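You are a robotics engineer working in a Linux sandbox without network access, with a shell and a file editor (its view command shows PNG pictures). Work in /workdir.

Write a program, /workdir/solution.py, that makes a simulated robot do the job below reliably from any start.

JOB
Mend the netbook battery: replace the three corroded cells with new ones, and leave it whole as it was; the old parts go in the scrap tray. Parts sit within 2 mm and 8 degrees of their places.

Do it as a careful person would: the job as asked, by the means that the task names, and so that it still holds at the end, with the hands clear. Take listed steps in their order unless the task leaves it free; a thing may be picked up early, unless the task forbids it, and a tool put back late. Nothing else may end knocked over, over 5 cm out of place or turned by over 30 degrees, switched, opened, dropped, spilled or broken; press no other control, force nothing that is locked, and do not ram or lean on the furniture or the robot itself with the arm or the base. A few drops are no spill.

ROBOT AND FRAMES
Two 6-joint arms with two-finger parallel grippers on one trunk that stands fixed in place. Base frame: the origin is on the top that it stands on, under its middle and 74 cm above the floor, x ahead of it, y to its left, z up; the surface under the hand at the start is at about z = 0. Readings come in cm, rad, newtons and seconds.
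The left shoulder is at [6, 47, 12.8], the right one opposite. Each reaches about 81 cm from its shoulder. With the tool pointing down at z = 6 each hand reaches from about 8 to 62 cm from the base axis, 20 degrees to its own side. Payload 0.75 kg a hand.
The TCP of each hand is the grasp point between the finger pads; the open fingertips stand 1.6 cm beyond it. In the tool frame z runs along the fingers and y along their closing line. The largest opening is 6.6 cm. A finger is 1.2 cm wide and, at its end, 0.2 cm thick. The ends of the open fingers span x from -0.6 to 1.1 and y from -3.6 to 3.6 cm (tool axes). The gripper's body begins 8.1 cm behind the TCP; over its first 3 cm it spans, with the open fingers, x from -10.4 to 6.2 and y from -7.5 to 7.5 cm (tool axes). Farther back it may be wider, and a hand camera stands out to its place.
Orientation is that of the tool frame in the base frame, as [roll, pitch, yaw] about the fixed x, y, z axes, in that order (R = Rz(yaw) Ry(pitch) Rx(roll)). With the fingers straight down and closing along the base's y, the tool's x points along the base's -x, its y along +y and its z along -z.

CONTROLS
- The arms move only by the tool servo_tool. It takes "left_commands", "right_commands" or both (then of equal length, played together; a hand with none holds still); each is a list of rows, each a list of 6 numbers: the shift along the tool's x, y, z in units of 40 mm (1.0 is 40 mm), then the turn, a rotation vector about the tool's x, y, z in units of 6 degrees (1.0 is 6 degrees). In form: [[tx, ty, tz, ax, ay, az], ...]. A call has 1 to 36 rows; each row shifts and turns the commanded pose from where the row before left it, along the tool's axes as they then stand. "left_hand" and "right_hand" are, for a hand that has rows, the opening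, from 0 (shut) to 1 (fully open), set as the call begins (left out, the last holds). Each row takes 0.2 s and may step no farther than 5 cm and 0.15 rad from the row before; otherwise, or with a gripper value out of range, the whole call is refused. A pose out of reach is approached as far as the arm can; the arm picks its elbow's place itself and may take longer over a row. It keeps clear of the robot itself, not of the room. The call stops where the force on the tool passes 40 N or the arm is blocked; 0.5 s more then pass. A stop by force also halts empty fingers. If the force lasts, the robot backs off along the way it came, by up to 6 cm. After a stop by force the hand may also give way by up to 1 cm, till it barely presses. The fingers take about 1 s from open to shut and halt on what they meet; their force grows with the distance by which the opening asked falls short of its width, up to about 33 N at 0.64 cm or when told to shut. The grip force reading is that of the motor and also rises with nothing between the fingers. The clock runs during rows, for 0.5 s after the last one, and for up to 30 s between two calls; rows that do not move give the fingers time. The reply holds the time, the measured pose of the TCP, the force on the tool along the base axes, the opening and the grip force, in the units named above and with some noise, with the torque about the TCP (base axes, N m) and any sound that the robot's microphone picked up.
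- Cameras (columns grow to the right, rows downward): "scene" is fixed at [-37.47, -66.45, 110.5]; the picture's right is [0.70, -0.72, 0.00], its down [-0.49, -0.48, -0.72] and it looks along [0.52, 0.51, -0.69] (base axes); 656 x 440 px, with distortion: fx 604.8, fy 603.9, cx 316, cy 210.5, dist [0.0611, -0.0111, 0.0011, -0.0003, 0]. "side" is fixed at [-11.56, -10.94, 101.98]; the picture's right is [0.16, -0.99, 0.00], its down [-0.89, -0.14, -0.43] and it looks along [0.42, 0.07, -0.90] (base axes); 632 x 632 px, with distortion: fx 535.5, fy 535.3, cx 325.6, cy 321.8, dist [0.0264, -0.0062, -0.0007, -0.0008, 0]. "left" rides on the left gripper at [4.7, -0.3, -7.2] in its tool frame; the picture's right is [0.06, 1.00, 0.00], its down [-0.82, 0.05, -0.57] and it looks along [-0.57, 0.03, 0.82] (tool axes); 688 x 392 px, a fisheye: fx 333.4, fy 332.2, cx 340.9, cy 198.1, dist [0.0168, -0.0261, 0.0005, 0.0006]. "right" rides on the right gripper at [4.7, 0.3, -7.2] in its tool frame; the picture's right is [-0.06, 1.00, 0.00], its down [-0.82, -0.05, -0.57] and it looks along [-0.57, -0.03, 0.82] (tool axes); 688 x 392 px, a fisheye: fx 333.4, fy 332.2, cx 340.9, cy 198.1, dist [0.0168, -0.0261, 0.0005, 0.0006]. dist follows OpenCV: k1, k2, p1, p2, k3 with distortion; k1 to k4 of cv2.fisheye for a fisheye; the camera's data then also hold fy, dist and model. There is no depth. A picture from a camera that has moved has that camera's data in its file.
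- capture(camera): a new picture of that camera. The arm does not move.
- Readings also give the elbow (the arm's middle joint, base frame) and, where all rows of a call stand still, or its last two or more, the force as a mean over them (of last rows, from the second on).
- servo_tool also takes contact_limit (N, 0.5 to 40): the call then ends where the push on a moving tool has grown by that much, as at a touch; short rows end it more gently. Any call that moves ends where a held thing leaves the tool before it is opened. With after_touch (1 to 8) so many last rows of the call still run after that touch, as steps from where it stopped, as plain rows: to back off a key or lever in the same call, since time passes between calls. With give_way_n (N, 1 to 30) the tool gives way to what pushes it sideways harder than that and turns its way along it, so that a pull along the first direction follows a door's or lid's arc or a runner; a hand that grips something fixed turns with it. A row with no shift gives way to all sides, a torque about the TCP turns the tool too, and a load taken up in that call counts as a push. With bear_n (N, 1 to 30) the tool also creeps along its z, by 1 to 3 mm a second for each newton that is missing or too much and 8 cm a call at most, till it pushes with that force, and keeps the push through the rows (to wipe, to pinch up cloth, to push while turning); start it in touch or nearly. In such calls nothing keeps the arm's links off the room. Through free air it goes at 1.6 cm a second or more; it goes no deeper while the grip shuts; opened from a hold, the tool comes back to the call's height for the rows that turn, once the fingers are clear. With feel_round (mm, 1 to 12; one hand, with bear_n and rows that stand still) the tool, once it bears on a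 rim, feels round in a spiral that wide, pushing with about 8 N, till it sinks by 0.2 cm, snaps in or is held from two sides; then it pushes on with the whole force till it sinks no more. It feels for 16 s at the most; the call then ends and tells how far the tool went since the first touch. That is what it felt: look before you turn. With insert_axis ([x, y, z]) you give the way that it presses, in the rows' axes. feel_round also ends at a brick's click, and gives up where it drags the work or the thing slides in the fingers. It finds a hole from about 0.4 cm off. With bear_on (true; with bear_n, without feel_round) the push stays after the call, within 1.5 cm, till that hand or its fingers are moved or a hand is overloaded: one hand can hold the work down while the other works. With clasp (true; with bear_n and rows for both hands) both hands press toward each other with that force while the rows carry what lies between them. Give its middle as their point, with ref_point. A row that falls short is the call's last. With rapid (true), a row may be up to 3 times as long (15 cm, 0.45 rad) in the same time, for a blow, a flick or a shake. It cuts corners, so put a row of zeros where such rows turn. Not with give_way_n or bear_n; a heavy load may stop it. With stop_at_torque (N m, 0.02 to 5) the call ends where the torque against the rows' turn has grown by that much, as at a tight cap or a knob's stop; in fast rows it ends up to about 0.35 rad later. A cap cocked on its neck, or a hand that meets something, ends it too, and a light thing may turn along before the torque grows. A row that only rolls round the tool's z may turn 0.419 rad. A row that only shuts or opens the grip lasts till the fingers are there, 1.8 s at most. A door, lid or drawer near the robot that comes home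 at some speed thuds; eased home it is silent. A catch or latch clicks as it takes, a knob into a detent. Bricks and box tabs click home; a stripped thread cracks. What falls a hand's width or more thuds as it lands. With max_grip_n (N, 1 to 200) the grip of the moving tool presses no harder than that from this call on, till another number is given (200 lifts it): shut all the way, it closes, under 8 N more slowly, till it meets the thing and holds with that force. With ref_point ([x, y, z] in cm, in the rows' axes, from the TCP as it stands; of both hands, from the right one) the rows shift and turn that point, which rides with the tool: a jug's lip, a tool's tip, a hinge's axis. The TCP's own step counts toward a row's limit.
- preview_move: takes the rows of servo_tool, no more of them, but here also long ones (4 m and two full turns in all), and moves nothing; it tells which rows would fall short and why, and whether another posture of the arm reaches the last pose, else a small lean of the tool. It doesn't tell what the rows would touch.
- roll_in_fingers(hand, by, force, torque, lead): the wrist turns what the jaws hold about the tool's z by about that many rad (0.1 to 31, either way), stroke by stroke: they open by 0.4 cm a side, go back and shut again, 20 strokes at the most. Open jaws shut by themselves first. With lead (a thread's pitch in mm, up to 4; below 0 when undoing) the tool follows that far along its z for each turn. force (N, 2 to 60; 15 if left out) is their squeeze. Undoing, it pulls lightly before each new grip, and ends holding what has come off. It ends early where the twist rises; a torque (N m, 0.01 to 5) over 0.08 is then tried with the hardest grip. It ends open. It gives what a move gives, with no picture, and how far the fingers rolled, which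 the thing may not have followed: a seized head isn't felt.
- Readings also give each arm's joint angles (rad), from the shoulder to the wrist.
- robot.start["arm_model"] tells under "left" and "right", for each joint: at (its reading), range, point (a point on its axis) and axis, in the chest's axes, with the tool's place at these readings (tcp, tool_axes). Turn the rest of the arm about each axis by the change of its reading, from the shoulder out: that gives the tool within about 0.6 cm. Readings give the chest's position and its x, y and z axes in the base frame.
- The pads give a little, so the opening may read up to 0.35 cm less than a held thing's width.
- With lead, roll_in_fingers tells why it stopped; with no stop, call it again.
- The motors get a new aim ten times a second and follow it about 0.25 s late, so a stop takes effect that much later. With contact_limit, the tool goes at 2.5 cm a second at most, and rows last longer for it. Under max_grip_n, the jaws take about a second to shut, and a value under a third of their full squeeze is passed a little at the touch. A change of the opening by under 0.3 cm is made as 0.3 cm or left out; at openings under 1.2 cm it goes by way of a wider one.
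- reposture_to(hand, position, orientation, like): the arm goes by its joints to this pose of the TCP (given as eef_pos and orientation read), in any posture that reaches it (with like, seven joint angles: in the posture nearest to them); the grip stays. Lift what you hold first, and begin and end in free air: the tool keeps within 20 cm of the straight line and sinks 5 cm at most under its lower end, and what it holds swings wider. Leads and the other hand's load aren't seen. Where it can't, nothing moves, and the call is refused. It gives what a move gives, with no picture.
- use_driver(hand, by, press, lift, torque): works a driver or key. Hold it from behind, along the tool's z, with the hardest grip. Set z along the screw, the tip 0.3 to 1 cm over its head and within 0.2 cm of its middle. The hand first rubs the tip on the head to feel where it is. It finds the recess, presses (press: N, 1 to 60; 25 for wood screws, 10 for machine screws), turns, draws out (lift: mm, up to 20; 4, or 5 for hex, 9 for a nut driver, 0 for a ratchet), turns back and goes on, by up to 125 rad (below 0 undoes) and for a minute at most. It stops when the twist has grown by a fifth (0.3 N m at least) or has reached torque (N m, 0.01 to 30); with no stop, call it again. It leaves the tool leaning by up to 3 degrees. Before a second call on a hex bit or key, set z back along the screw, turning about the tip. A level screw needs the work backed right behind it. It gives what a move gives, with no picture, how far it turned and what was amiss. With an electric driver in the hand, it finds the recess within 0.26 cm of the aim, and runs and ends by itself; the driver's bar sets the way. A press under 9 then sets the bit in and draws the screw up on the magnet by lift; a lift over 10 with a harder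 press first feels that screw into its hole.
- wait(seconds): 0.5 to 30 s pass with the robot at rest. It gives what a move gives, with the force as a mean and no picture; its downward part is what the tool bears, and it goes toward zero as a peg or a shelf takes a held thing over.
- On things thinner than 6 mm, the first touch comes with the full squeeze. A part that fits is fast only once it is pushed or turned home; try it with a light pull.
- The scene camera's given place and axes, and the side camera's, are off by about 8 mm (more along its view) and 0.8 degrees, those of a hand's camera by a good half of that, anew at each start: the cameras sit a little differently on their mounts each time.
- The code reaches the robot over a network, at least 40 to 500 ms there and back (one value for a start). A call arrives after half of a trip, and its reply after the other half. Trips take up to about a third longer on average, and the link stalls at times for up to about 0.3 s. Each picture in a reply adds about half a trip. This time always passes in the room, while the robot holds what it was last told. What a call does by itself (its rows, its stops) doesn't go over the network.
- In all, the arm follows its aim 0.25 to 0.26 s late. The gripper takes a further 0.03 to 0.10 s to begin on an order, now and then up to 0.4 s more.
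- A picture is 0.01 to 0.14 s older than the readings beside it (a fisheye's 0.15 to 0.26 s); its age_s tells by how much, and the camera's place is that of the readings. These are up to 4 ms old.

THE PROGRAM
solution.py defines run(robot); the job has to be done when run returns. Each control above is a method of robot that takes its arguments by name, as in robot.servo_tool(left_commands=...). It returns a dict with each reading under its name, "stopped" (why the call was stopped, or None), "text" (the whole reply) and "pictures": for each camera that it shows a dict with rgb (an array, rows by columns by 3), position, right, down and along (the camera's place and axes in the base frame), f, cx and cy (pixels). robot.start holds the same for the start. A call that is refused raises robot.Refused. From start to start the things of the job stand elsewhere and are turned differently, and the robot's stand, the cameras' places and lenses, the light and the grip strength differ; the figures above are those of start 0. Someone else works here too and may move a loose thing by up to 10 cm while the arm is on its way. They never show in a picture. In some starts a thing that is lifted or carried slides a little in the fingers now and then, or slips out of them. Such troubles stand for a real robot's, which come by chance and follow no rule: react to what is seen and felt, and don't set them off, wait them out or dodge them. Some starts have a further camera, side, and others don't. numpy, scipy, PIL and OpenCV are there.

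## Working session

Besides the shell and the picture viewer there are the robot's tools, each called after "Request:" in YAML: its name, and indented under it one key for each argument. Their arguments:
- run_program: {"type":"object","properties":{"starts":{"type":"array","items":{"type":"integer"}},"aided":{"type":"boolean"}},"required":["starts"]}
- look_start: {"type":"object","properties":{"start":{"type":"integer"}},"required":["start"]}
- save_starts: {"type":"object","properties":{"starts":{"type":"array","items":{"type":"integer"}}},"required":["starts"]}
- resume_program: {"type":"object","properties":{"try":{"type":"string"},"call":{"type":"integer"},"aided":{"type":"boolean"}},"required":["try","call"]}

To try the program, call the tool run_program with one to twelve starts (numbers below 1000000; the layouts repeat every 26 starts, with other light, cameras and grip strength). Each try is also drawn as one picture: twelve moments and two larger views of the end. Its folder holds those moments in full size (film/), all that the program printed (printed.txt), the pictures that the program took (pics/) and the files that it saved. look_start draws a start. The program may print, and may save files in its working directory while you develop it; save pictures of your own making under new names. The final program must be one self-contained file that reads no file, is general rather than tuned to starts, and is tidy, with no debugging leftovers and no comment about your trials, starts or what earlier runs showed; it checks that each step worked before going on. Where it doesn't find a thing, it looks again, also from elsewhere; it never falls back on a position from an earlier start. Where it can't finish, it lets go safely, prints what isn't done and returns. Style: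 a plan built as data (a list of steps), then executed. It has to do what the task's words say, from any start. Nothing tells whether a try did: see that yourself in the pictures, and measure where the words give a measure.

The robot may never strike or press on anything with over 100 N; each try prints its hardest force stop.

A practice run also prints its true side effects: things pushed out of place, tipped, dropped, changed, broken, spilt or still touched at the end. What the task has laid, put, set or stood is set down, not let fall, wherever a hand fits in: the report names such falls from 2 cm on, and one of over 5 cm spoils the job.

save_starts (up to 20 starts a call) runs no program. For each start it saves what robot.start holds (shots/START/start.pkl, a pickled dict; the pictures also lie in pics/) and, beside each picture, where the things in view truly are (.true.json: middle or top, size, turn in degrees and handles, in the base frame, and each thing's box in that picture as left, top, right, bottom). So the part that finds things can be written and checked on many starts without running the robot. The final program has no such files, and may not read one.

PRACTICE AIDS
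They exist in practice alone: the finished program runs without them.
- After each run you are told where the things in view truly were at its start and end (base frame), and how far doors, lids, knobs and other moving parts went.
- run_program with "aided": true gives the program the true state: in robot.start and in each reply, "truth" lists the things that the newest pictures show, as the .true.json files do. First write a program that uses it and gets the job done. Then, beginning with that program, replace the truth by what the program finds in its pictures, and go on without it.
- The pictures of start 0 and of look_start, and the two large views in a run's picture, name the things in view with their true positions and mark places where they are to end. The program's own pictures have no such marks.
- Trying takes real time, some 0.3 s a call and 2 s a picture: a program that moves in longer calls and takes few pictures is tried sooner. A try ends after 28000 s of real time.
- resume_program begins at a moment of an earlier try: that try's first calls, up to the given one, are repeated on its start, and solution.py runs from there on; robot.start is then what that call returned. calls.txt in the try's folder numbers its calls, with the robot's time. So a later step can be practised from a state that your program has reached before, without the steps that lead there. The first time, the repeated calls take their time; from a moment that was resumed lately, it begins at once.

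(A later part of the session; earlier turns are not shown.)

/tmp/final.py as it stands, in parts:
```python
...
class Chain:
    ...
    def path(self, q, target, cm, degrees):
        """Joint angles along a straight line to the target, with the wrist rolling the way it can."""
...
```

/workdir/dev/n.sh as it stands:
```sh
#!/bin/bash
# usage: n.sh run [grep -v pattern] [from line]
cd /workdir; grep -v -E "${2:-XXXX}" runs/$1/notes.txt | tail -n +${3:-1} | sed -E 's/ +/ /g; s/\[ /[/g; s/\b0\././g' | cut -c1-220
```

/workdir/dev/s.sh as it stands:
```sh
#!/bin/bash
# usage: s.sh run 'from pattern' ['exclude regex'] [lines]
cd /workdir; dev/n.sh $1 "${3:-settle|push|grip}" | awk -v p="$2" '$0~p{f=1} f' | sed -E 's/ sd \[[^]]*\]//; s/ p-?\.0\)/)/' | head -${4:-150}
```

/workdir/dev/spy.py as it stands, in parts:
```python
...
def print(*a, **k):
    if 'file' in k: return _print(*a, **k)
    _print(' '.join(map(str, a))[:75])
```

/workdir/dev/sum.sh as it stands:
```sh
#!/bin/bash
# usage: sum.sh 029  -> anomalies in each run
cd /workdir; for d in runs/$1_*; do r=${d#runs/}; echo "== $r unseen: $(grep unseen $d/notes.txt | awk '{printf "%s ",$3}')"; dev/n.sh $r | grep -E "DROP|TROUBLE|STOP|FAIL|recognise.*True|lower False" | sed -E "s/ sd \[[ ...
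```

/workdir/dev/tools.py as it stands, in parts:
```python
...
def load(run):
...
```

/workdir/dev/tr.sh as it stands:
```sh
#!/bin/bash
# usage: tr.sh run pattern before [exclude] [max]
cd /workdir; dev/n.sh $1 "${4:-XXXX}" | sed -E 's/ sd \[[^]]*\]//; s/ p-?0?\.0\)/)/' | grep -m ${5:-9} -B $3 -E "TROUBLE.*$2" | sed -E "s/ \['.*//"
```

```bash
cd /workdir; dev/s.sh 033_start139 'STEP lay new cell 3' 'XXX' 16 | sed -E 's/ d \[.*//; s/ True$//' | cut -c1-130; python3 - <<'E'
import sys; sys.path.insert(0,'/workdir/dev')
from tools import load
L=load('/workdir/runs/033_start139')
for i,(n,k,r) in enumerate(L):
    if r.get('stopped'): print(i,r['left_eef_pos'],r['left_orientation'],r['left_contact_force'],r['left_elbow'],r['left_joint angles'])
E
dev/sum.sh 033 100 | awk '/start139|start142/{f=0} /start14[0135-9]|start150|start144/{f=1} f' | grep -v STOP; dev/tr.sh 033_start148 'missed' 2 | cut -c1-130
```

```text
[233] STEP lay new cell 3 in, red end to plus t 339
[235] refit case OK (30.06 16.84 .05 y-91.1 p0.0) sh .99 iv .90 n 186
[236] STOP left stopped in row 17 (left hand): the force on the tool passed its limit at 40 N (the readings are from after the sto
[237] TROUBLE the arm was stopped on its way ['fit_cell:1613', 'take:1263', 'watch:1217', 'travel:1108', 'go:1077']
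[237] RECOVER
[237] STEP lay new cell 3 in, red end to plus t 346
[239] refit case OK (30.06 16.83 .02 y-91.1 p0.0) sh .99 iv .89 n 186
[240] STOP left stopped in row 17 (left hand): the force on the tool passed its limit at 40 N (the readings are from after the sto
[241] TROUBLE the arm was stopped on its way ['fit_cell:1613', 'take:1263', 'watch:1217', 'travel:1108', 'go:1077']
[241] RECOVER
[241] STEP lay new cell 3 in, red end to plus t 355
[243] refit case OK (30.03 16.86 .03 y-91.1 p0.0) sh 1.00 iv .90 n 189
[245] refit new cell OK (34.21 52.93 .92 y-46.6 p0.0) sh .89 iv 1.00 n 100
[246] STOP left stopped in row 6 (left hand): the force on the tool passed its limit at 40 N (the readings are from after the stop
[246] settle l z 2.32 [-.85 3.13 -1.7 -5.43]
[246] TROUBLE the arm was stopped ['fit_cell:1613', 'take:1266', 'close_on:1231', 'settle:1082']
236 [33.59, 50.26, 8.04] [-3.121, 0.021, -0.854] [3.7, -0.8, 0.0] [7.89, 47.2, 43.32] [-0.098, -0.134, 0.0, 2.241, -0.033, 1.03, 2.206]
240 [33.96, 50.4, 8.3] [-3.109, 0.035, -0.873] [0.5, 0.0, -1.9] [7.98, 47.21, 43.3] [-0.087, -0.129, 0.0, 2.225, -0.054, 1.037, 2.208]
246 [34.37, 50.98, 5.54] [-3.13, 0.009, -0.721] [2.1, 0.5, -2.6] [10.21, 47.6, 43.1] [-0.129, -0.056, 0.0, 2.253, -0.017, 0.941, 2.3]
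252 [34.18, 50.9, 4.99] [-3.129, 0.019, -0.744] [1.5, 0.7, -2.8] [10.6, 47.6, 43.0] [-0.122, -0.045, 0.0, 2.264, -0.026, 0.925, 2.29]
== 033_start140 unseen: -0.04 -0.12 -0.02 -0.04 
[183] TROUBLE the new cell slipped out of the fingers ['fit_cell:1613', 'take:1268', 'rise:1119', 'g
[189] recognise new cell True (55.42 20.97 .88 y-96.7)
== 033_start141 unseen: 0.07 0.11 0.03 0.01 
[303] lower False (36.01 17.09 2.16 y-89.9) [.16 .24 .64 .61]
== 033_start143 unseen: 0.01 0.02 -0.11 -0.11 
== 033_start144 unseen: -0.08 -0.01 0.04 0.05 
== 033_start145 unseen: -0.01 -0.13 -0.11 -0.18 
[235] refit new cell FAIL (18.78 31.96 .89 y-162.3) sh .00 iv .97 n 5
[235] TROUBLE the new cell is not where it was ['fit_cell:1613', 'take:1266', 'close_on:1233']
[240] refit new cell FAIL (18.78 31.96 .89 y-162.3) sh .00 iv 1.00 n 5
[242] recognise new cell True (12.85 32.47 .87 y-174.5)
== 033_start146 unseen: 0.02 -0.10 -0.17 -0.14 
== 033_start147 unseen: -0.02 -0.04 -0.04 -0.10 -0.05 
[124] TROUBLE the corroded cell slipped out of the fingers ['scrap:1552', 'take:1268', 'rise:1119', 
[130] recognise corroded cell True (34.80 27.12 2.07 y-90.8 p-4.4)
[195] TROUBLE the new cell slipped out of the fingers ['fit_cell:1613', 'take:1268', 'rise:1119', 'g
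[202] recognise new cell True (46.19 21.94 .87 y-173.1)
[253] TROUBLE the new cell slipped out of the fingers ['fit_cell:1613', 'take:1268', 'rise:1119', 'g
[257] recognise new cell True (44.60 34.96 .86 y-39.1)
== 033_start148 unseen: 0.05 0.05 0.10 0.14 
[39] TROUBLE the right fingers missed the case's ear ['take_lid_off:1486', 'hold_case_down:1465']
== 033_start149 unseen: -0.05 -0.23 -0.29 -0.29 
[231] lower False (25.23 27.54 1.24 y-90.3) [.45 .01 -.01 3.75]
== 033_start150 unseen: -0.07 -0.07 -0.20 -0.23 
[26] recognise new cell True (43.56 28.87 .88 y111.8)
[37] settle r z 1.34 [.08 .1 .02 .17]
[39] push r -14.0 tip [25.56 11.1 1.3 ] [-4.3 -7.4 20.8] True
[39] TROUBLE the right fingers missed the case's ear
```

```bash
cd /workdir; wc -l src/*; cat src/70_job.py
```

```text
    7 src/00_head.py
   74 src/10_geometry.py
  287 src/20_vision.py
   33 src/25_hand.py
   88 src/30_models.py
  288 src/40_arm.py
  198 src/50_table.py
  370 src/60_worker.py
  391 src/70_job.py
 1736 total
# ---------------------------------------------------------------- the job

HELPER_REST = grasp((28, -34, 22))
# Viewpoints in the battery's frame, whose x points towards the right arm.
CALIBRATION = [grasp((6, 0, 14), 180, 20), grasp((0, -4, 14), 90, 5), grasp((-8, 0, 7)), grasp((9, 0, 6), 180)]
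END_VIEW = grasp((9.5, 0, 9), 180)
EAR = np.array([11.95, 0.0, 0.85])
EAR_PRESSES = [grasp(EAR, yaw, lean, spin)
               for lean in (44, 39) for yaw in (0, 8, -8, 16, -16, -24) for spin in (90, -90)]
HELPER_VIEWS = [grasp((12, 0, 14), -35, 45, -35), grasp((12, 0, 13), 8, 48, -45), grasp((13, 0, 12), 0, 50, 55)]
PULL_GRIP = grasp((10.0, 0, LID.pinch), 180, 20)
FINGERS_OUTSIDE = np.array([(x, side * y, z) for x, y, z in ((-0.1, 1.4, 1.45), (1.0, 1.4, 1.45), (-0.3, 1.7, 0.4),
                                                             (1.2, 1.7, 0.4), (-0.5, 2.0, -0.6), (1.5, 2.0, -0.6),
                                                             (0.4, 2.4, -2), (0.4, 5.6, -4.3), (-10.4, 2.5, -8))
                            for side in (-1, 1)])


def seat_view(x):
    return grasp((x - 0.5, 0, 7), 180, 20)


def cell_seat(index, pole=1):
    return flat(SEAT_X[index], 0, 90 - 90 * pole, SEAT_Z)


class Job(Worker):
    """The steps of the repair. Each may be begun anew after trouble, and checks its result."""

    # ------------------------------------------------------------ getting ready

    def clear_helper(self):
        helper = self.helper
        if apply(helper.pose, TIP)[2] < 8:
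            helper.move(raised(helper.pose, 1.5), cm=0.4, rest=0, free=False)
            helper.move(helper.pose @ shift(z=-8), rest=0)
        if apart(helper.pose, HELPER_REST) > 3 and not helper.move(at_height(helper.pose, 18), HELPER_REST):
            raise Trouble("the right hand does not get out of the way")

    def calibrate(self, arm, views, place, known):
        """Finds an arm's errors from its pictures of the battery; returns the battery's place."""
        pairs = [(view, face(fit, place)) for view in views for fit in sightings(view, PACK, rough=True)[:1]]
        before = arm.body
        for first in range(len(pairs) - 2):
            found, misfit = arm.calibrate(pairs[first:], place if known else flat(*pairs[-1][1].place[:2, 3],
                                          yaw_of(pairs[-1][1].place)), known)
            if misfit < 2.0:
                return found
        arm.body = before
        raise Trouble("the pictures of the battery do not agree")

    def survey(self):
        """Maps the table, calibrates the left arm on the battery, and finds the tray and the new cells."""
        arm = self.arm
        self.clear_helper()
        views = []
        for target in SWEEP:
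            self.go(target, opening=FULL_OPENING)
            views.append(self.look())
        arm.fit_camera(views)
        self.table = Table(views)
        fits = [fit for view in views for fit in sightings(view, PACK, rough=True)]
        if not fits:
            raise Trouble("the battery is not to be found")
        best = face(max(fits, key=lambda fit: fit.count), flat(0, 0, -90)).place
        self.case = Thing(PACK, flat(*best[:2, 3], yaw_of(best)))
        close = []
        for viewpoint in CALIBRATION:
            self.travel(self.vantage(self.case.place @ viewpoint))
            close.append(self.look())
        self.case.put(self.calibrate(arm, views + close, self.case.place, False), None)
        for view in views:
            arm.place(view)
        self.table = Table(views)
        self.lid, self.board = (Thing(kind, self.case.place @ seat, self.case)
                                for kind, seat in ((LID, LID_SEAT), (BOARD, BOARD_SEAT)))
        self.old = [Thing(OLD_CELL, self.case.place @ cell_seat(i), self.case) for i in range(3)]
        self.things = [self.case, self.lid, self.board] + self.old
        self.tray, = self.collect(TRAY, 1, views)
        self.new = self.collect(NEW_CELL, 3, views)

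    def collect(self, kind, count, views):
        """So many things of a kind, from these pictures or else from new ones."""
        found = []
        for fit in sorted((fit for view in views for fit in sightings(view, kind)),
                          key=lambda fit: -fit.share * fit.in_view / (0.1 + fit.sd[:2].max())):
            if len(found) < count and all(apart(fit.place, thing.place) > 1.6 for thing in found):
                found.append(Thing(kind, levelled(fit.place)))
        self.things += found
        while len(found) < count:
            found.append(Thing(kind, raised(self.case.place, kind.rest_z)))
            self.find(found[-1])
            self.things.append(found[-1])
        return found

    # ------------------------------------------------------------ opening

    def hold_case_down(self):
        """Calibrates the right arm on the battery, then presses its shut fingers on the case's ear."""
        helper, case = self.helper, self.case

        def merit(target):
            room = min(helper.body.room(helper.body.solve(raised(case.place @ target, z))) for z in (0, 6))
            return 12 * min(room, 0.25) + min(self.clearance(case.place @ target), 2.0)

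        press = max(EAR_PRESSES, key=merit)
        views = []
        for viewpoint in HELPER_VIEWS + [raised(press, 6)]:
            if helper.reaches(case.place @ viewpoint):
                if not helper.move(case.place @ viewpoint, opening=FULL_OPENING):
                    raise Trouble("the right hand does not get to the battery")
                views.append(helper.look())
        if not views:
            raise Trouble("the battery is out of the right hand's reach")
        helper.fit_camera(views)
        press = self.calibrate(helper, views, case.place, True) @ press
        if not (helper.move(raised(press, 4), opening=0) and helper.settle(raised(press, 0.5))
                and helper.move(raised(press, 0.05), cm=0.2, free=False) and helper.push(-14 * Z, 4)):
            raise Trouble("the right hand does not get to the case's ear")
        if abs(helper.error(press)[2]) > 0.45:
            raise Trouble("the right fingers missed the case's ear")

    def pull_lid(self):
        """Pulls harder and harder till the lid pops, and holds the case down to match."""
        arm, helper = self.arm, self.helper
        arm.heard, start = "", arm.pose
        for _ in range(12):
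            if not arm.push(3.5 * Z):
                break
            if arm.has_heard("pop") or helper.has_heard("pop"):
                return
            if -helper.reading("contact_force")[2] > -28:
                helper.push(-3 * Z)
        self.go(start, cm=0.3, free=False)
        raise Trouble("the lid does not come off")

    def take_lid_off(self):
        case, lid = self.case, self.lid
        if lid.inside is case:
            self.watch(case, END_VIEW)
            self.travel(self.vantage(case.place @ grasp((-10, 0, 8), 180, 10)))
            self.hold_case_down()
            self.watch(case, at_height(PULL_GRIP, 6.5))
            self.close_on(lid, PULL_GRIP, case)
            start = self.arm.pose
            self.pull_lid()
            lid.put(self.arm.pose @ inv(start) @ lid.place, None)
            self.have(lid)
            self.go(raised(start, 1.2), self.over(start), cm=0.4, free=False)
            self.clear_helper()
            self.look()
            self.park()
        elif lid.touches(case):
            self.take(lid, lambda: self.long_grip(lid, LID_SEAT, 3.0))
            self.park()

    def lift_board_out(self):
        if self.board.touches(self.case):
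            self.watch(self.case, END_VIEW)
            self.take(self.board, lambda: grasp((0, 0, BOARD.pinch), 180))
            self.park()

    # ------------------------------------------------------------ the cells

    def tray_place(self):
        """Where the held cell can be set down lowest in the tray, and with the most room left for the others."""
        others = [cell.offset for cell in self.old if cell.inside is self.tray]
        body = [(x, y, z) for x in np.linspace(-3.25, 3.25, 7) for y, z in ((-0.9, 0), (0, -0.9), (0.9, 0))]
        points = np.r_[apply(inv(self.hold), FINGERS_OUTSIDE), body]
        centres = np.array([(x, y, TRAY_FLOOR + CELL_RADIUS) for x in np.arange(-3, 3.1, 0.5)
                            for y in np.arange(-3.5, 3.6, 0.5)])
        options = []
        for yaw in range(0, 360, 10):
            for roll in (0, -15, 15, -30, 30, -45, 45):
                R = turn(Z, yaw) @ turn(X, roll)
                P = centres[:, None] + points @ R.T
                ground = np.where((np.abs(P[..., :2]) < (4.4, 5.4)).all(-1), TRAY_FLOOR, 2.6)
                for other in others:
                    ground = np.maximum(ground, 2.2 * (box_gap(other, OLD_CELL.half, P) < 0.35))
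                lift = np.maximum((ground - P[..., 2]).max(1), 0)
                cost = 10 * lift + 0.02 * abs(roll) + 0.03 * abs(wrap(yaw, 90)) + 0.5 * abs(R[1, 0])
                cost += 0.2 * np.abs(centres @ R[:, 0]) - 0.2 * np.abs(centres @ turn(Z, yaw)[:, 1])
                options += [(cost[i], R, centres[i] + lift[i] * Z) for i in np.argsort(cost)[:40]]
        for _, R, centre in sorted(options, key=lambda option: option[0]):
            goal = self.tray.place @ pose(R, centre)
            target = goal @ inv(self.hold)
            if (norm(apply(target, WRIST) - self.arm.body.shoulder) < 59
                    and self.arm.reaches(target, self.over(target), margin=0.05) and self.clearance(target) > 0.5):
                return goal
        raise Trouble("the scrap tray is out of reach")

    def unseen_in_tray(self):
        """Looks into the tray; tells how many more cells should lie in it than cover its red floor."""
        tray = self.tray
        view = self.watch(tray, inv(tray.place) @ self.lookout(tray.place))
        floor = grid_points(box(4.8, 5.8, 0)[:, :2], TRAY_FLOOR + CELL_RADIUS)
        uv = view.project(apply(inv(view.T) @ tray.place, floor))
        r, g, b = np.moveaxis(view.sample(uv), -1, 0)
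        covered = broad(((g - b > 0.15 * r) | (g > 0.8 * r)) & view.sees(uv), 0.8).sum() * GRID ** 2
        return sum(cell.inside is tray for cell in self.old) - covered / CELL_AREA

    def scrap(self, index):
        cell, tray = self.old[index], self.tray
        if cell.inside is tray:
            return
        if cell.inside is self.case:
            self.watch(self.case, END_VIEW)
        self.take(cell, lambda: self.cell_grip(cell, None, (20, 0)))
        for most_above in (0.6, 0.6, 1.9):
            self.travel(raised(self.over(self.tray_place() @ inv(self.hold)), 0.5))
            view = self.look()
            if not (self.refit(tray, view) or self.refit(tray, view, just_seen=True)):
                self.find(tray)
            goal = self.tray_place()
            self.travel(self.over(goal @ inv(self.hold)))
            self.settle(raised(goal @ inv(self.hold), 2.2), within=0.25)
            if self.lower(goal, (1.0, 1.0, most_above, 12)):
                break
        else:
            raise Trouble("the corroded cell does not get down into the tray")
        self.let_go(tray)
        if self.unseen_in_tray() > 0.75:
            self.lose(cell)
            raise Trouble("the corroded cell does not lie in the tray")

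    def read_poles(self):
        """Reads from the marks on the case's floor which way round each cell belongs."""
        poles = []
        for x in SEAT_X:
            view = self.watch(self.case, seat_view(x))
            marks = [apply(inv(view.T) @ self.case.place @ shift(x + side * MARK_X, 0, FLOOR_Z),
                           patch(0.2, 0.1) @ (X, Y)) for side in (1, -1)]
            red = [np.mean(view.sample(view.project(mark)) @ (1, -1, 0)) for mark in marks]
            if max(red) < 25 or min(red) > max(red) / 2:
                raise Trouble("the pole marks cannot be read")
            poles.append(1 if red[0] > red[1] else -1)
        self.poles = poles

    def cell_grip(self, cell, seat, leans):
        """The grip on a cell that leaves the hand the most room, there and at its seat."""
        options = []
        for yaw in (0, 180):
            for rank, lean in enumerate(leans):
                for side_lean in (0,) if cell.inside else (0, -15, 15):
                    grip = grasp((0, 0, cell.kind.pinch), yaw, lean)
                    targets = [cell.place @ pose(turn(X, side_lean)) @ grip]
                    targets += [] if seat is None else [self.case.place @ seat @ grip]
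                    if self.arm.reaches(*targets, *map(self.over, targets), margin=0.15):
                        cost = 0.5 * rank + 0.06 * abs(side_lean) - 2 * min(self.clearance(*targets), 2.5)
                        options.append((cost + 0.3 * targets[-1][1, 0], inv(cell.place) @ targets[0]))
        if not options:
            raise Trouble(f"a {cell.kind.name} is out of reach")
        return min(options, key=lambda option: option[0])[1]

    def check_seated(self, thing, seat, tolerance):
        """Looks whether a thing that was let go lies in its seat."""
        thing.put(self.case.place @ seat, self.case)
        view = self.watch(self.case, seat_view(seat[0, 3]))
        fit = fit_near(view, thing.kind.model, thing.place, spread(0.5, (1, 6, 4)), (0.8, 0.5, 0.7, 4))
        if not (sound(fit) and (misplacement(fit.place, thing.place) < tolerance).all()):
            self.lose(thing)
            raise Trouble(f"the {thing.kind.name} does not lie in its seat")

    def fit_cell(self, index):
        seat, tolerance = cell_seat(index, self.poles[index]), (0.4, 0.3, 0.3, 6)
        goal = self.case.place @ seat
        cell = min((cell for cell in self.new if cell.inside is None), key=lambda cell: apart(cell.place, goal))
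        self.watch(self.case, END_VIEW)
        self.take(cell, lambda: self.cell_grip(cell, seat, (0, 20, -15, 28, -28)))
        self.seat(seat, 2.5, tolerance)
        self.check_seated(cell, seat, tolerance)

    # ------------------------------------------------------------ closing

    def long_grip(self, thing, seat, x):
        """A grip on the board or the lid, x from its middle towards the camera."""
        options = []
        for end in (1, -1):
            for lean in (0, 20):
                grip = grasp((end * x, 0, thing.kind.pinch), 90 + 90 * end, lean)
                targets = [thing.place @ grip, self.case.place @ seat @ grip]
                if self.arm.reaches(*targets, *map(self.over, targets), margin=0.15):
                    options.append((0.02 * lean - end - 2 * min(self.clearance(*targets), 2.5), grip))
        if not options:
            raise Trouble(f"the {thing.kind.name} is out of reach")
        return min(options, key=lambda option: option[0])[1]

    def put_board_back(self):
        tolerance = (0.3, 0.25, 0.25, 2)
        self.watch(self.case, END_VIEW)
        self.take(self.board, lambda: self.long_grip(self.board, BOARD_SEAT, 0.0))
        self.seat(BOARD_SEAT, 0.7, tolerance)
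        self.check_seated(self.board, BOARD_SEAT, tolerance)

    def put_lid_on(self):
        if not self.lid.touches(self.case):
            self.watch(self.case, END_VIEW)
        self.take(self.lid, lambda: self.long_grip(self.lid, LID_SEAT, 3.0))
        self.seat(LID_SEAT, 0.9, (0.3, 0.25, 0.5, 2))

    def press_lid(self):
        arm, case = self.arm, self.case
        self.watch(case, END_VIEW)
        for x in (0.0, 7.0, -7.0):
            top = case.place @ grasp((x, 0, 3.45), 180)
            self.travel(raised(top, 1.5), opening=0)
            self.settle(raised(top, 0.6))
            arm.heard = ""
            self.go(top, cm=0.2, free=False)
            for _ in range(11):
                if not arm.push(-4 * Z) or arm.has_heard("click", "snap"):
                    break
            self.go(raised(top, 1.0), cm=0.3, free=False)
            if arm.has_heard("click", "snap"):
                return
        raise Trouble("the lid does not click")

    def inspect(self):
        """Looks whether the battery is whole and the corroded cells still lie in the tray."""
        self.watch(self.case, END_VIEW)
        if self.unseen_in_tray() > 0.75:
            raise Trouble("the tray does not show three cells")

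    def withdraw(self):
        self.rise()
        self.travel(SWEEP[0], opening=FULL_OPENING)

    # ------------------------------------------------------------ after trouble

    def free_hands(self):
        """Gets both hands empty and clear of the parts."""
        arm = self.arm
        self.check_hold()
        if self.held is None and arm.reading("grip_force") > 5:
            arm.grip(arm.opening + 0.37, rows=3)
        self.rise()
        self.clear_helper()
        if self.held:
            self.park()

    def recover(self):
        """Frees the hands and finds what has got lost."""
        self.free_hands()
        if self.lost:
            if self.lost.kind is OLD_CELL and self.unseen_in_tray() < -0.5:
                self.lost.put(self.lost.place, self.tray)
            else:
                self.find(self.lost)
            self.lost = None

    def give_up(self):
        self.free_hands()
        self.withdraw()


PLAN = [
    ("look over the table", Job.survey),
    ("take the lid off", Job.take_lid_off),
    ("lift the board out", Job.lift_board_out),
    *[(f"put corroded cell {i + 1} in the scrap tray", Job.scrap, i) for i in range(3)],
    ("read the pole marks", Job.read_poles),
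    *[(f"lay new cell {i + 1} in, red end to plus", Job.fit_cell, i) for i in range(3)],
    ("put the board back", Job.put_board_back),
    ("put the lid on", Job.put_lid_on),
    ("press the lid till it clicks", Job.press_lid),
    ("look the work over", Job.inspect),
    ("take the hands away", Job.withdraw),
]
ATTEMPTS = 4


def attempt(job, title, action, *arguments):
    """Does one step, anew after trouble; tells whether it worked."""
    for tried in range(ATTEMPTS):
        try:
            if tried:
                job.recover()
            action(job, *arguments)
            return True
        except (Trouble, np.linalg.LinAlgError) as trouble:
            print(f"{title}: {trouble}")
    return False


def run(robot):
    job = Job(robot)
    for done, step in enumerate(PLAN):
        if not attempt(job, *step):
            attempt(job, "let go", Job.give_up)
            print("Not done:", "; ".join(title for title, *_ in PLAN[done:]))
            return
    print("The battery is mended.")
```

```bash
cd /workdir; cat src/60_worker.py
```

```text
# ---------------------------------------------------------------- handling things

CARRY_Z, HOVER_Z = 4.0, 6.0  # heights of a carried thing's underside and of empty fingertips on the way
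HAND = np.array([(x, side * y, z) for x, y, z in ((-10.4, 2.5, -8), (-10.4, 2.5, -12), (6.2, 2.5, -7), (3, 7, -8),
                                                  (-3, 7, -8), (0, 4, -22), (-4, 0, -22), (4, 0, -22))
                 for side in (-1, 1)])
HUBS = [(22, 22), (26, 32), (18, 14), (32, 14), (32, 26), (28, 42), (22, 6)]
SWEEP = [grasp((26, y, 23), 90, lean) for y, lean in ((30, 0), (40, 0), (20, 0), (14, 10), (9, 22), (4, 35), (2, 45))]
NEAR = spread((0.5, 0.5, 0.12), (0.4, 0.3, 4))  # how well a thing's pose is known once it has been found
ASKEW = spread((0.5, 0.5, 0.4), (4, 6, 4))  # the same for a thing that lies on another
JUST_SEEN = spread((0.04, 0.2, 0.08), (0.3, 0.3, 1.5))
HELD = spread((0.6, 0.08, 0.4), (0.7, 8, 1.5))  # how far a thing may sit from where the fingers took it
GRIP_FORCE, MOST_LEAN = 30, 33
CELL_OPENING = 2.05  # fingers that open wider beside a cell wedge between the case's walls


def at_height(T, z):
    """The tool pose with its fingertips at this height."""
    return raised(T, z - apply(T, TIP)[2])


def corners(boxes):
    return np.array([(x, y, z) for b in boxes for x in b[:, 0] for y in b[:, 1] for z in b[:, 2]])


def misplacement(place, goal):
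    """How far a thing is from its goal: in cm along it, across it and above it, and its slope in degrees."""
    T = inv(goal) @ place
    return np.r_[np.abs(T[:2, 3]), T[2, 3], abs(slope_of(T))]


class Thing:
    """A part and where it is; it goes along with the case or the tray while it lies in one."""

    def __init__(self, kind, place, inside=None):
        self.kind = kind
        self.put(place, inside)

    def put(self, place, inside):
        self.inside, self.offset = inside, inv(inside.place) @ place if inside else place

    @property
    def place(self):
        return self.inside.place @ self.offset if self.inside else self.offset

    @property
    def height(self):
        return self.place[2, 3] - self.kind.rest_z

    @property
    def spine(self):
        return apply(self.place, self.kind.spine)

    def touches(self, other):
        """Whether this thing lies in, on or against the other."""
        return box_gap(other.place, other.kind.half, self.spine).min() < self.kind.half[1] + 0.3


class Worker:
    """Finds, takes, carries and sets down things with the left hand."""

    def __init__(self, robot):
        readings = dict(robot.start)
        self.arm, self.helper = Arm(robot, readings, "left"), Arm(robot, readings, "right")
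        self.table = Table()
        self.things, self.case, self.poles = [], None, ()
        self.held, self.hold = None, None  # the thing in the fingers and its pose in the tool frame
        self.hold_seen, self.lost = False, None

    def lose(self, thing):
        """Notes that a thing is not where it should be and has to be looked for."""
        thing.put(levelled(raised(thing.place, -thing.height)), None)
        self.lost = thing

    def check_hold(self):
        thing = self.held
        if thing and self.arm.opening < thing.kind.width - 0.5:
            thing.put(self.arm.pose @ self.hold, None)
            self.lose(thing)
            self.held = None
            raise Trouble(f"the {thing.kind.name} slipped out of the fingers")

    # ------------------------------------------------------------ moving

    def clearance(self, *poses):
        """How far the hand stays from tall things at these poses."""
        points = HAND if self.held is None else np.r_[HAND, apply(self.hold, corners(self.held.kind.boxes))]
        return min(map_values(self.table.from_tall, apply(T, points)).min() for T in poses)

    def roominess(self, *poses):
        """The clearance at these poses as far as it matters; none where they are out of reach."""
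        return min(self.clearance(*poses), 2.5) if self.arm.reaches(*poses, margin=0.15) else -np.inf

    def go(self, *targets, **options):
        """Moves through the targets; where the arm is stopped, it backs off."""
        start = self.arm.pose
        if not self.arm.move(*targets, **options):
            self.check_hold()
            here = self.arm.pose
            back = to_twist(inv(here) @ start)
            self.arm.play([here @ from_twist(back * min(1.0, 4 / norm(back[:3])))])
            raise Trouble("the arm was stopped on its way")

    def settle(self, target, **options):
        if not self.arm.settle(target, **options):
            self.check_hold()
            raise Trouble("the arm was stopped")

    def route_room(self, route):
        path = [self.arm.q]
        try:
            for target in route:
                path += self.arm.body.path(path[-1], target, 3.0, 12.0)
        except Trouble:
            return -np.inf
        if min(map(self.arm.body.room, path[1:])) < 0:
            return -np.inf
        return self.clearance(*(self.arm.body.forward(q)[0] for q in path))

    def travel(self, target, **options):
        """Goes to a pose above the parts, by a detour where the straight way passes something tall."""
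        self.rise(slack=0.8)
        start = self.arm.pose
        needed = min(2.0, self.clearance(start, target)) - 0.5
        z = max(apply(T, TIP)[2] for T in (start, target))
        best = [target]
        room = self.route_room(best)
        for hub in sorted(HUBS, key=lambda hub: norm(hub - start[:2, 3]) + norm(hub - target[:2, 3])):
            if room >= needed:
                break
            route = [pose(T[:3, :3], np.r_[hub, z] - T[:3, :3] @ TIP) for T in (start, target)] + [target]
            room, best = max((room, best), (self.route_room(route), route), key=lambda option: option[0])
        self.go(*best, cm=2.2 if self.held else 3.0, **options)

    def over(self, target):
        """The pose above this one at which the hand, with what it holds, clears all the parts."""
        if self.held is None:
            return at_height(target, HOVER_Z)
        return raised(target, CARRY_Z - apply(target @ self.hold, corners(self.held.kind.boxes))[:, 2].min())

    def rise(self, slack=0.0):
        target = self.over(self.arm.pose)
        if target[2, 3] > self.arm.pose[2, 3] + slack:
            self.go(target, cm=0.8)

    # ------------------------------------------------------------ looking

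    def model(self, thing):
        if thing.kind is not CASE:
            return thing.kind.model
        contents = [b + part.offset[:3, 3] for part in self.things if part.inside is thing for b in part.kind.boxes]
        return case_model(contents, self.poles)

    def look(self):
        """A new picture; a held thing is measured in it and then blanked out."""
        view = self.arm.look()
        if apart(self.helper.pose, view.tool) < 12:
            view = view.without(inv(view.T) @ self.helper.pose, SHUT_FINGERS)
        if self.held is None:
            return view
        kind = self.held.kind
        self.check_hold()
        prior = inv(self.arm.mount) @ self.hold
        start = search_pose(view, prior, kind.model, {0: (1.2, 0.1), 2: (0.7, 0.1), 4: (0.25, 0.025)})
        fit = fit_pose(view, prior, kind.model, HELD, start)
        self.hold_seen = sound(fit, 0.3)
        if self.hold_seen:
            self.hold = self.arm.mount @ fit.T
        self.held.put(view.tool @ self.hold, None)
        return view.without(inv(self.arm.mount) @ self.hold, kind.boxes)

    def refit(self, thing, view, just_seen=False):
        """Measures a thing anew; tells whether the picture shows it about where it was.

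        Of a thing just seen, the sides will do."""
        askew = thing.kind.width and thing.height > 0.25
        if just_seen:
            fit = fit_near(view, self.model(thing), thing.place, JUST_SEEN, (0, 0.4, 0, 2))
        elif askew:
            fit = fit_near(view, self.model(thing), thing.place, ASKEW)
        else:
            fit = fit_near(view, self.model(thing), raised(thing.place, -thing.height), NEAR)
        found = sound(fit, 0.3, 10) if just_seen else sound(fit)
        if found:
            thing.put(unrolled(fit.place) if askew else levelled(fit.place), thing.inside)
        return found

    def unclaimed(self, fit, thing):
        """Whether a fit keeps clear of all the other things that look alike."""
        spine = apply(fit.place, thing.kind.spine)
        return all(norm(spine[:, None] - other.spine, axis=-1).min() > 0.8 for other in self.things
                   if other is not thing and other.kind.boxes is thing.kind.boxes)

    def recognise(self, thing, view):
        """Looks for a thing all over this picture; tells whether it is there."""
        for rough in (False, True) if thing.kind.width else (False,):
            fits = [fit for fit in sightings(view, thing.kind, self.model(thing), rough) if self.unclaimed(fit, thing)]
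            if fits:
                fit = min(fits, key=lambda fit: apart(fit.place, thing.place))
                place = (fit if thing.kind.period == 360 else face(fit, thing.place)).place
                thing.put(unrolled(place) if rough else levelled(place), None)
                return True
        return False

    def vantage(self, target):
        """This pose, or where there is no room for it, one that looks at the same spot more from the side."""
        tip = apply(target, TIP)
        spot = shift(*tip[:2])
        for angle in (0, 12, 24, 36):
            for axis in (X, -X, Y, -Y):
                T = at_height(spot @ pose(turn(axis, angle)) @ inv(spot) @ target, tip[2])
                if self.arm.reaches(T, margin=0.12) and self.clearance(T) > 1.0:
                    return T
        return target

    def lookout(self, place, back=6, z=18):
        """A pose from which the camera looks down on this place from well above."""
        for nearer in (0, 8, 16):
            for lean in (0, 15, -15, 30, 45):
                target = grasp((place[0, 3] - nearer, place[1, 3] + 0.42 * lean - back, z), 90, lean)
                if self.roominess(target) > 1.5:
                    return target
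        return SWEEP[0]

    def find(self, thing):
        """Looks for a thing from above its last place, and then all over the table."""
        stations = [(2, 9)] * (thing is self.lost and thing.kind is not LID) + [(6, 18), (13, 18), (-1, 18)]
        for target in [self.lookout(thing.place, *station) for station in stations] + SWEEP:
            if self.held is None or self.clearance(target) > 1.5:
                self.travel(target, opening=None if self.held else FULL_OPENING)
                if self.recognise(thing, self.look()):
                    return
        raise Trouble(f"the {thing.kind.name} is not to be found")

    def watch(self, thing, viewpoint, opening=FULL_OPENING):
        """Measures a thing from a viewpoint given in its own frame, following it if it has moved; returns the view."""
        for _ in range(5):
            before = thing.place
            if self.held:
                self.travel(before @ viewpoint)
            else:
                self.travel(self.vantage(before @ viewpoint), opening=opening)
            view = self.look()
            if not self.refit(thing, view):
                self.find(thing)
            elif apart(thing.place, before) < 0.6:
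                return view
        raise Trouble(f"the {thing.kind.name} cannot be measured")

    # ------------------------------------------------------------ taking

    def close_on(self, thing, grip, measured):
        """Sinks from above to a grip given in the thing's frame; measured is the thing that the camera goes by."""
        kind = thing.kind
        above = kind.top - kind.pinch + 0.5
        self.settle(raised(thing.place @ grip, above), opening=kind.width + (1.0 if kind is LID else 0.7))
        if not self.refit(measured, self.look(), just_seen=True):
            raise Trouble(f"the {measured.kind.name} is not where it was")
        target = thing.place @ grip
        self.settle(raised(target, above - 0.2))
        if kind.boxes is CELL_BOXES and thing.touches(self.case):
            self.go(at_height(target, max(apply(target, TIP)[2] + 0.5, self.case.height + 1.22)), cm=0.6, free=False)
            self.arm.grip(CELL_OPENING)
        self.go(target, cm=0.6, free=False)
        if self.arm.error(target)[2] < -0.25:
            self.arm.push(-2.5 * Z, 3)
        if self.arm.error(target)[2] < -0.35:
            raise Trouble(f"the fingers do not get down beside the {kind.name}")
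        if abs(self.arm.grip(0, max_grip_n=GRIP_FORCE) - (kind.width - 0.12)) > 0.25:
            raise Trouble(f"the fingers missed the {kind.name}")

    def have(self, thing):
        """Notes that the fingers hold this thing, which they have squared and centred."""
        T = inv(self.arm.pose) @ thing.place
        x = unit(T[:3, 0] * (1, 0, 1))
        y = Y * np.sign(T[1, 1])
        self.held, self.hold = thing, pose(np.c_[x, y, np.cross(x, y)], T[:3, 3] * (1, 0, 1))
        thing.put(thing.place, None)
        if thing.kind is LID:
            self.case.kind = CASE

    def take(self, thing, choose_grip):
        """Picks a thing up; choose_grip gives the tool's pose in its frame once it is known where it lies."""
        measured = self.case if thing.inside is self.case else thing
        for _ in range(3):
            before, grip = thing.place, choose_grip()
            viewpoint = inv(measured.place) @ self.over(before @ grip)
            self.watch(measured, viewpoint, thing.kind.width + 3)
            if apart(thing.place, before) < 1.0:
                break
        self.close_on(thing, grip, measured)
        self.have(thing)
        self.rise()
        self.look()

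    # ------------------------------------------------------------ setting down

    def tool_for(self, goal):
        """The tool's pose that has the held thing at this goal, but leans no more than the hand has room for."""
        T = goal @ inv(self.hold)
        lean = slope_of(T)
        return T @ shift(*TIP) @ pose(turn(Y, np.clip(lean, -MOST_LEAN, MOST_LEAN) - lean)) @ shift(*-TIP)

    def lower(self, goal, tolerance, short=-0.1):
        """Lets the held thing down till it is that short of its goal; tells whether it got there, or else lifts it."""
        self.go(raised(self.tool_for(goal), short), cm=0.3, free=False)
        self.look()
        if (misplacement(self.held.place, raised(goal, max(short, 0))) < tolerance).all():
            return True
        self.rise()
        return False

    def let_go(self, inside):
        """Opens the fingers a little and lifts them off."""
        thing, self.held = self.held, None
        thing.put(levelled(self.arm.pose @ self.hold), inside)
        if thing.kind is LID and inside:
            self.case.kind = PACK
        self.arm.grip(CELL_OPENING if thing.kind is NEW_CELL else thing.kind.width + 0.55, rows=3)
        self.rise()
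        return thing

    def park(self):
        """Sets the held thing down on a bare part of the table."""
        thing = self.held
        for _ in range(4):
            for goal in self.table.free_places(thing, [other for other in self.things if other is not thing]):
                target = self.tool_for(goal)
                if self.arm.reaches(target, self.over(target), margin=0.25) and self.clearance(target) > 2.5:
                    break
            else:
                break
            self.travel(self.over(target))
            self.look()
            self.go(raised(self.tool_for(goal), 0.8), cm=1.0)
            if self.lower(goal, (1.0, 1.0, 0.3, 2.5)):
                self.let_go(None)
                return self.refit(thing, self.look())
            self.table.bare &= box_gap(goal, thing.kind.half, self.table.points) > 0
        raise Trouble(f"there is no room for the {thing.kind.name}")

    def seat(self, seat, entry, tolerance):
        """Puts the held thing in its seat in the case, whose guides begin entry above the seat."""
        thing, case = self.held, self.case
        for _ in range(3):
            if not np.allclose(self.tool_for(seat), seat @ inv(self.hold)):
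                raise Trouble(f"the {thing.kind.name} has swung round in the fingers")
            # The held thing hides its seat, so the case is first measured from beside its end.
            hand = inv(case.place) @ self.over(case.place @ seat @ inv(self.hold))
            end = 9.0 * np.sign(hand[0, 0]) if thing.kind is not NEW_CELL else seat[0, 3]
            asides = [shift(end - apply(hand, TIP)[0], y, 1.0) @ hand for y in (-4.2, 4.2)]
            self.watch(case, max(asides, key=lambda T: self.roominess(case.place @ T)))
            self.travel(case.place @ hand)
            above = max(entry + 0.6, thing.kind.rest_z + 3.0 - seat[2, 3] if thing.kind is LID else 0)
            self.settle(raised(case.place @ seat @ inv(self.hold), above))
            view = self.look()
            if not self.hold_seen:
                raise Trouble(f"the {thing.kind.name} cannot be measured in the fingers")
            if thing.kind is not LID and not self.refit(case, view, just_seen=True):
                raise Trouble("the case is not where it was")
            target = raised(case.place @ seat @ inv(self.hold), entry)
            self.settle(raised(target, 0.4))
            if not (self.arm.line_up(raised(target, -0.1), self.hold[:3, 3]) and self.arm.sink(target[2, 3] - 0.4)):
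                self.check_hold()
                raise Trouble("the arm was stopped")
            short = max(0.05, 0.8 - apply(seat @ inv(self.hold), TIP)[2])
            if self.lower(case.place @ seat, tolerance, short):
                return self.let_go(case)
        raise Trouble(f"the {thing.kind.name} does not go into its seat")
```

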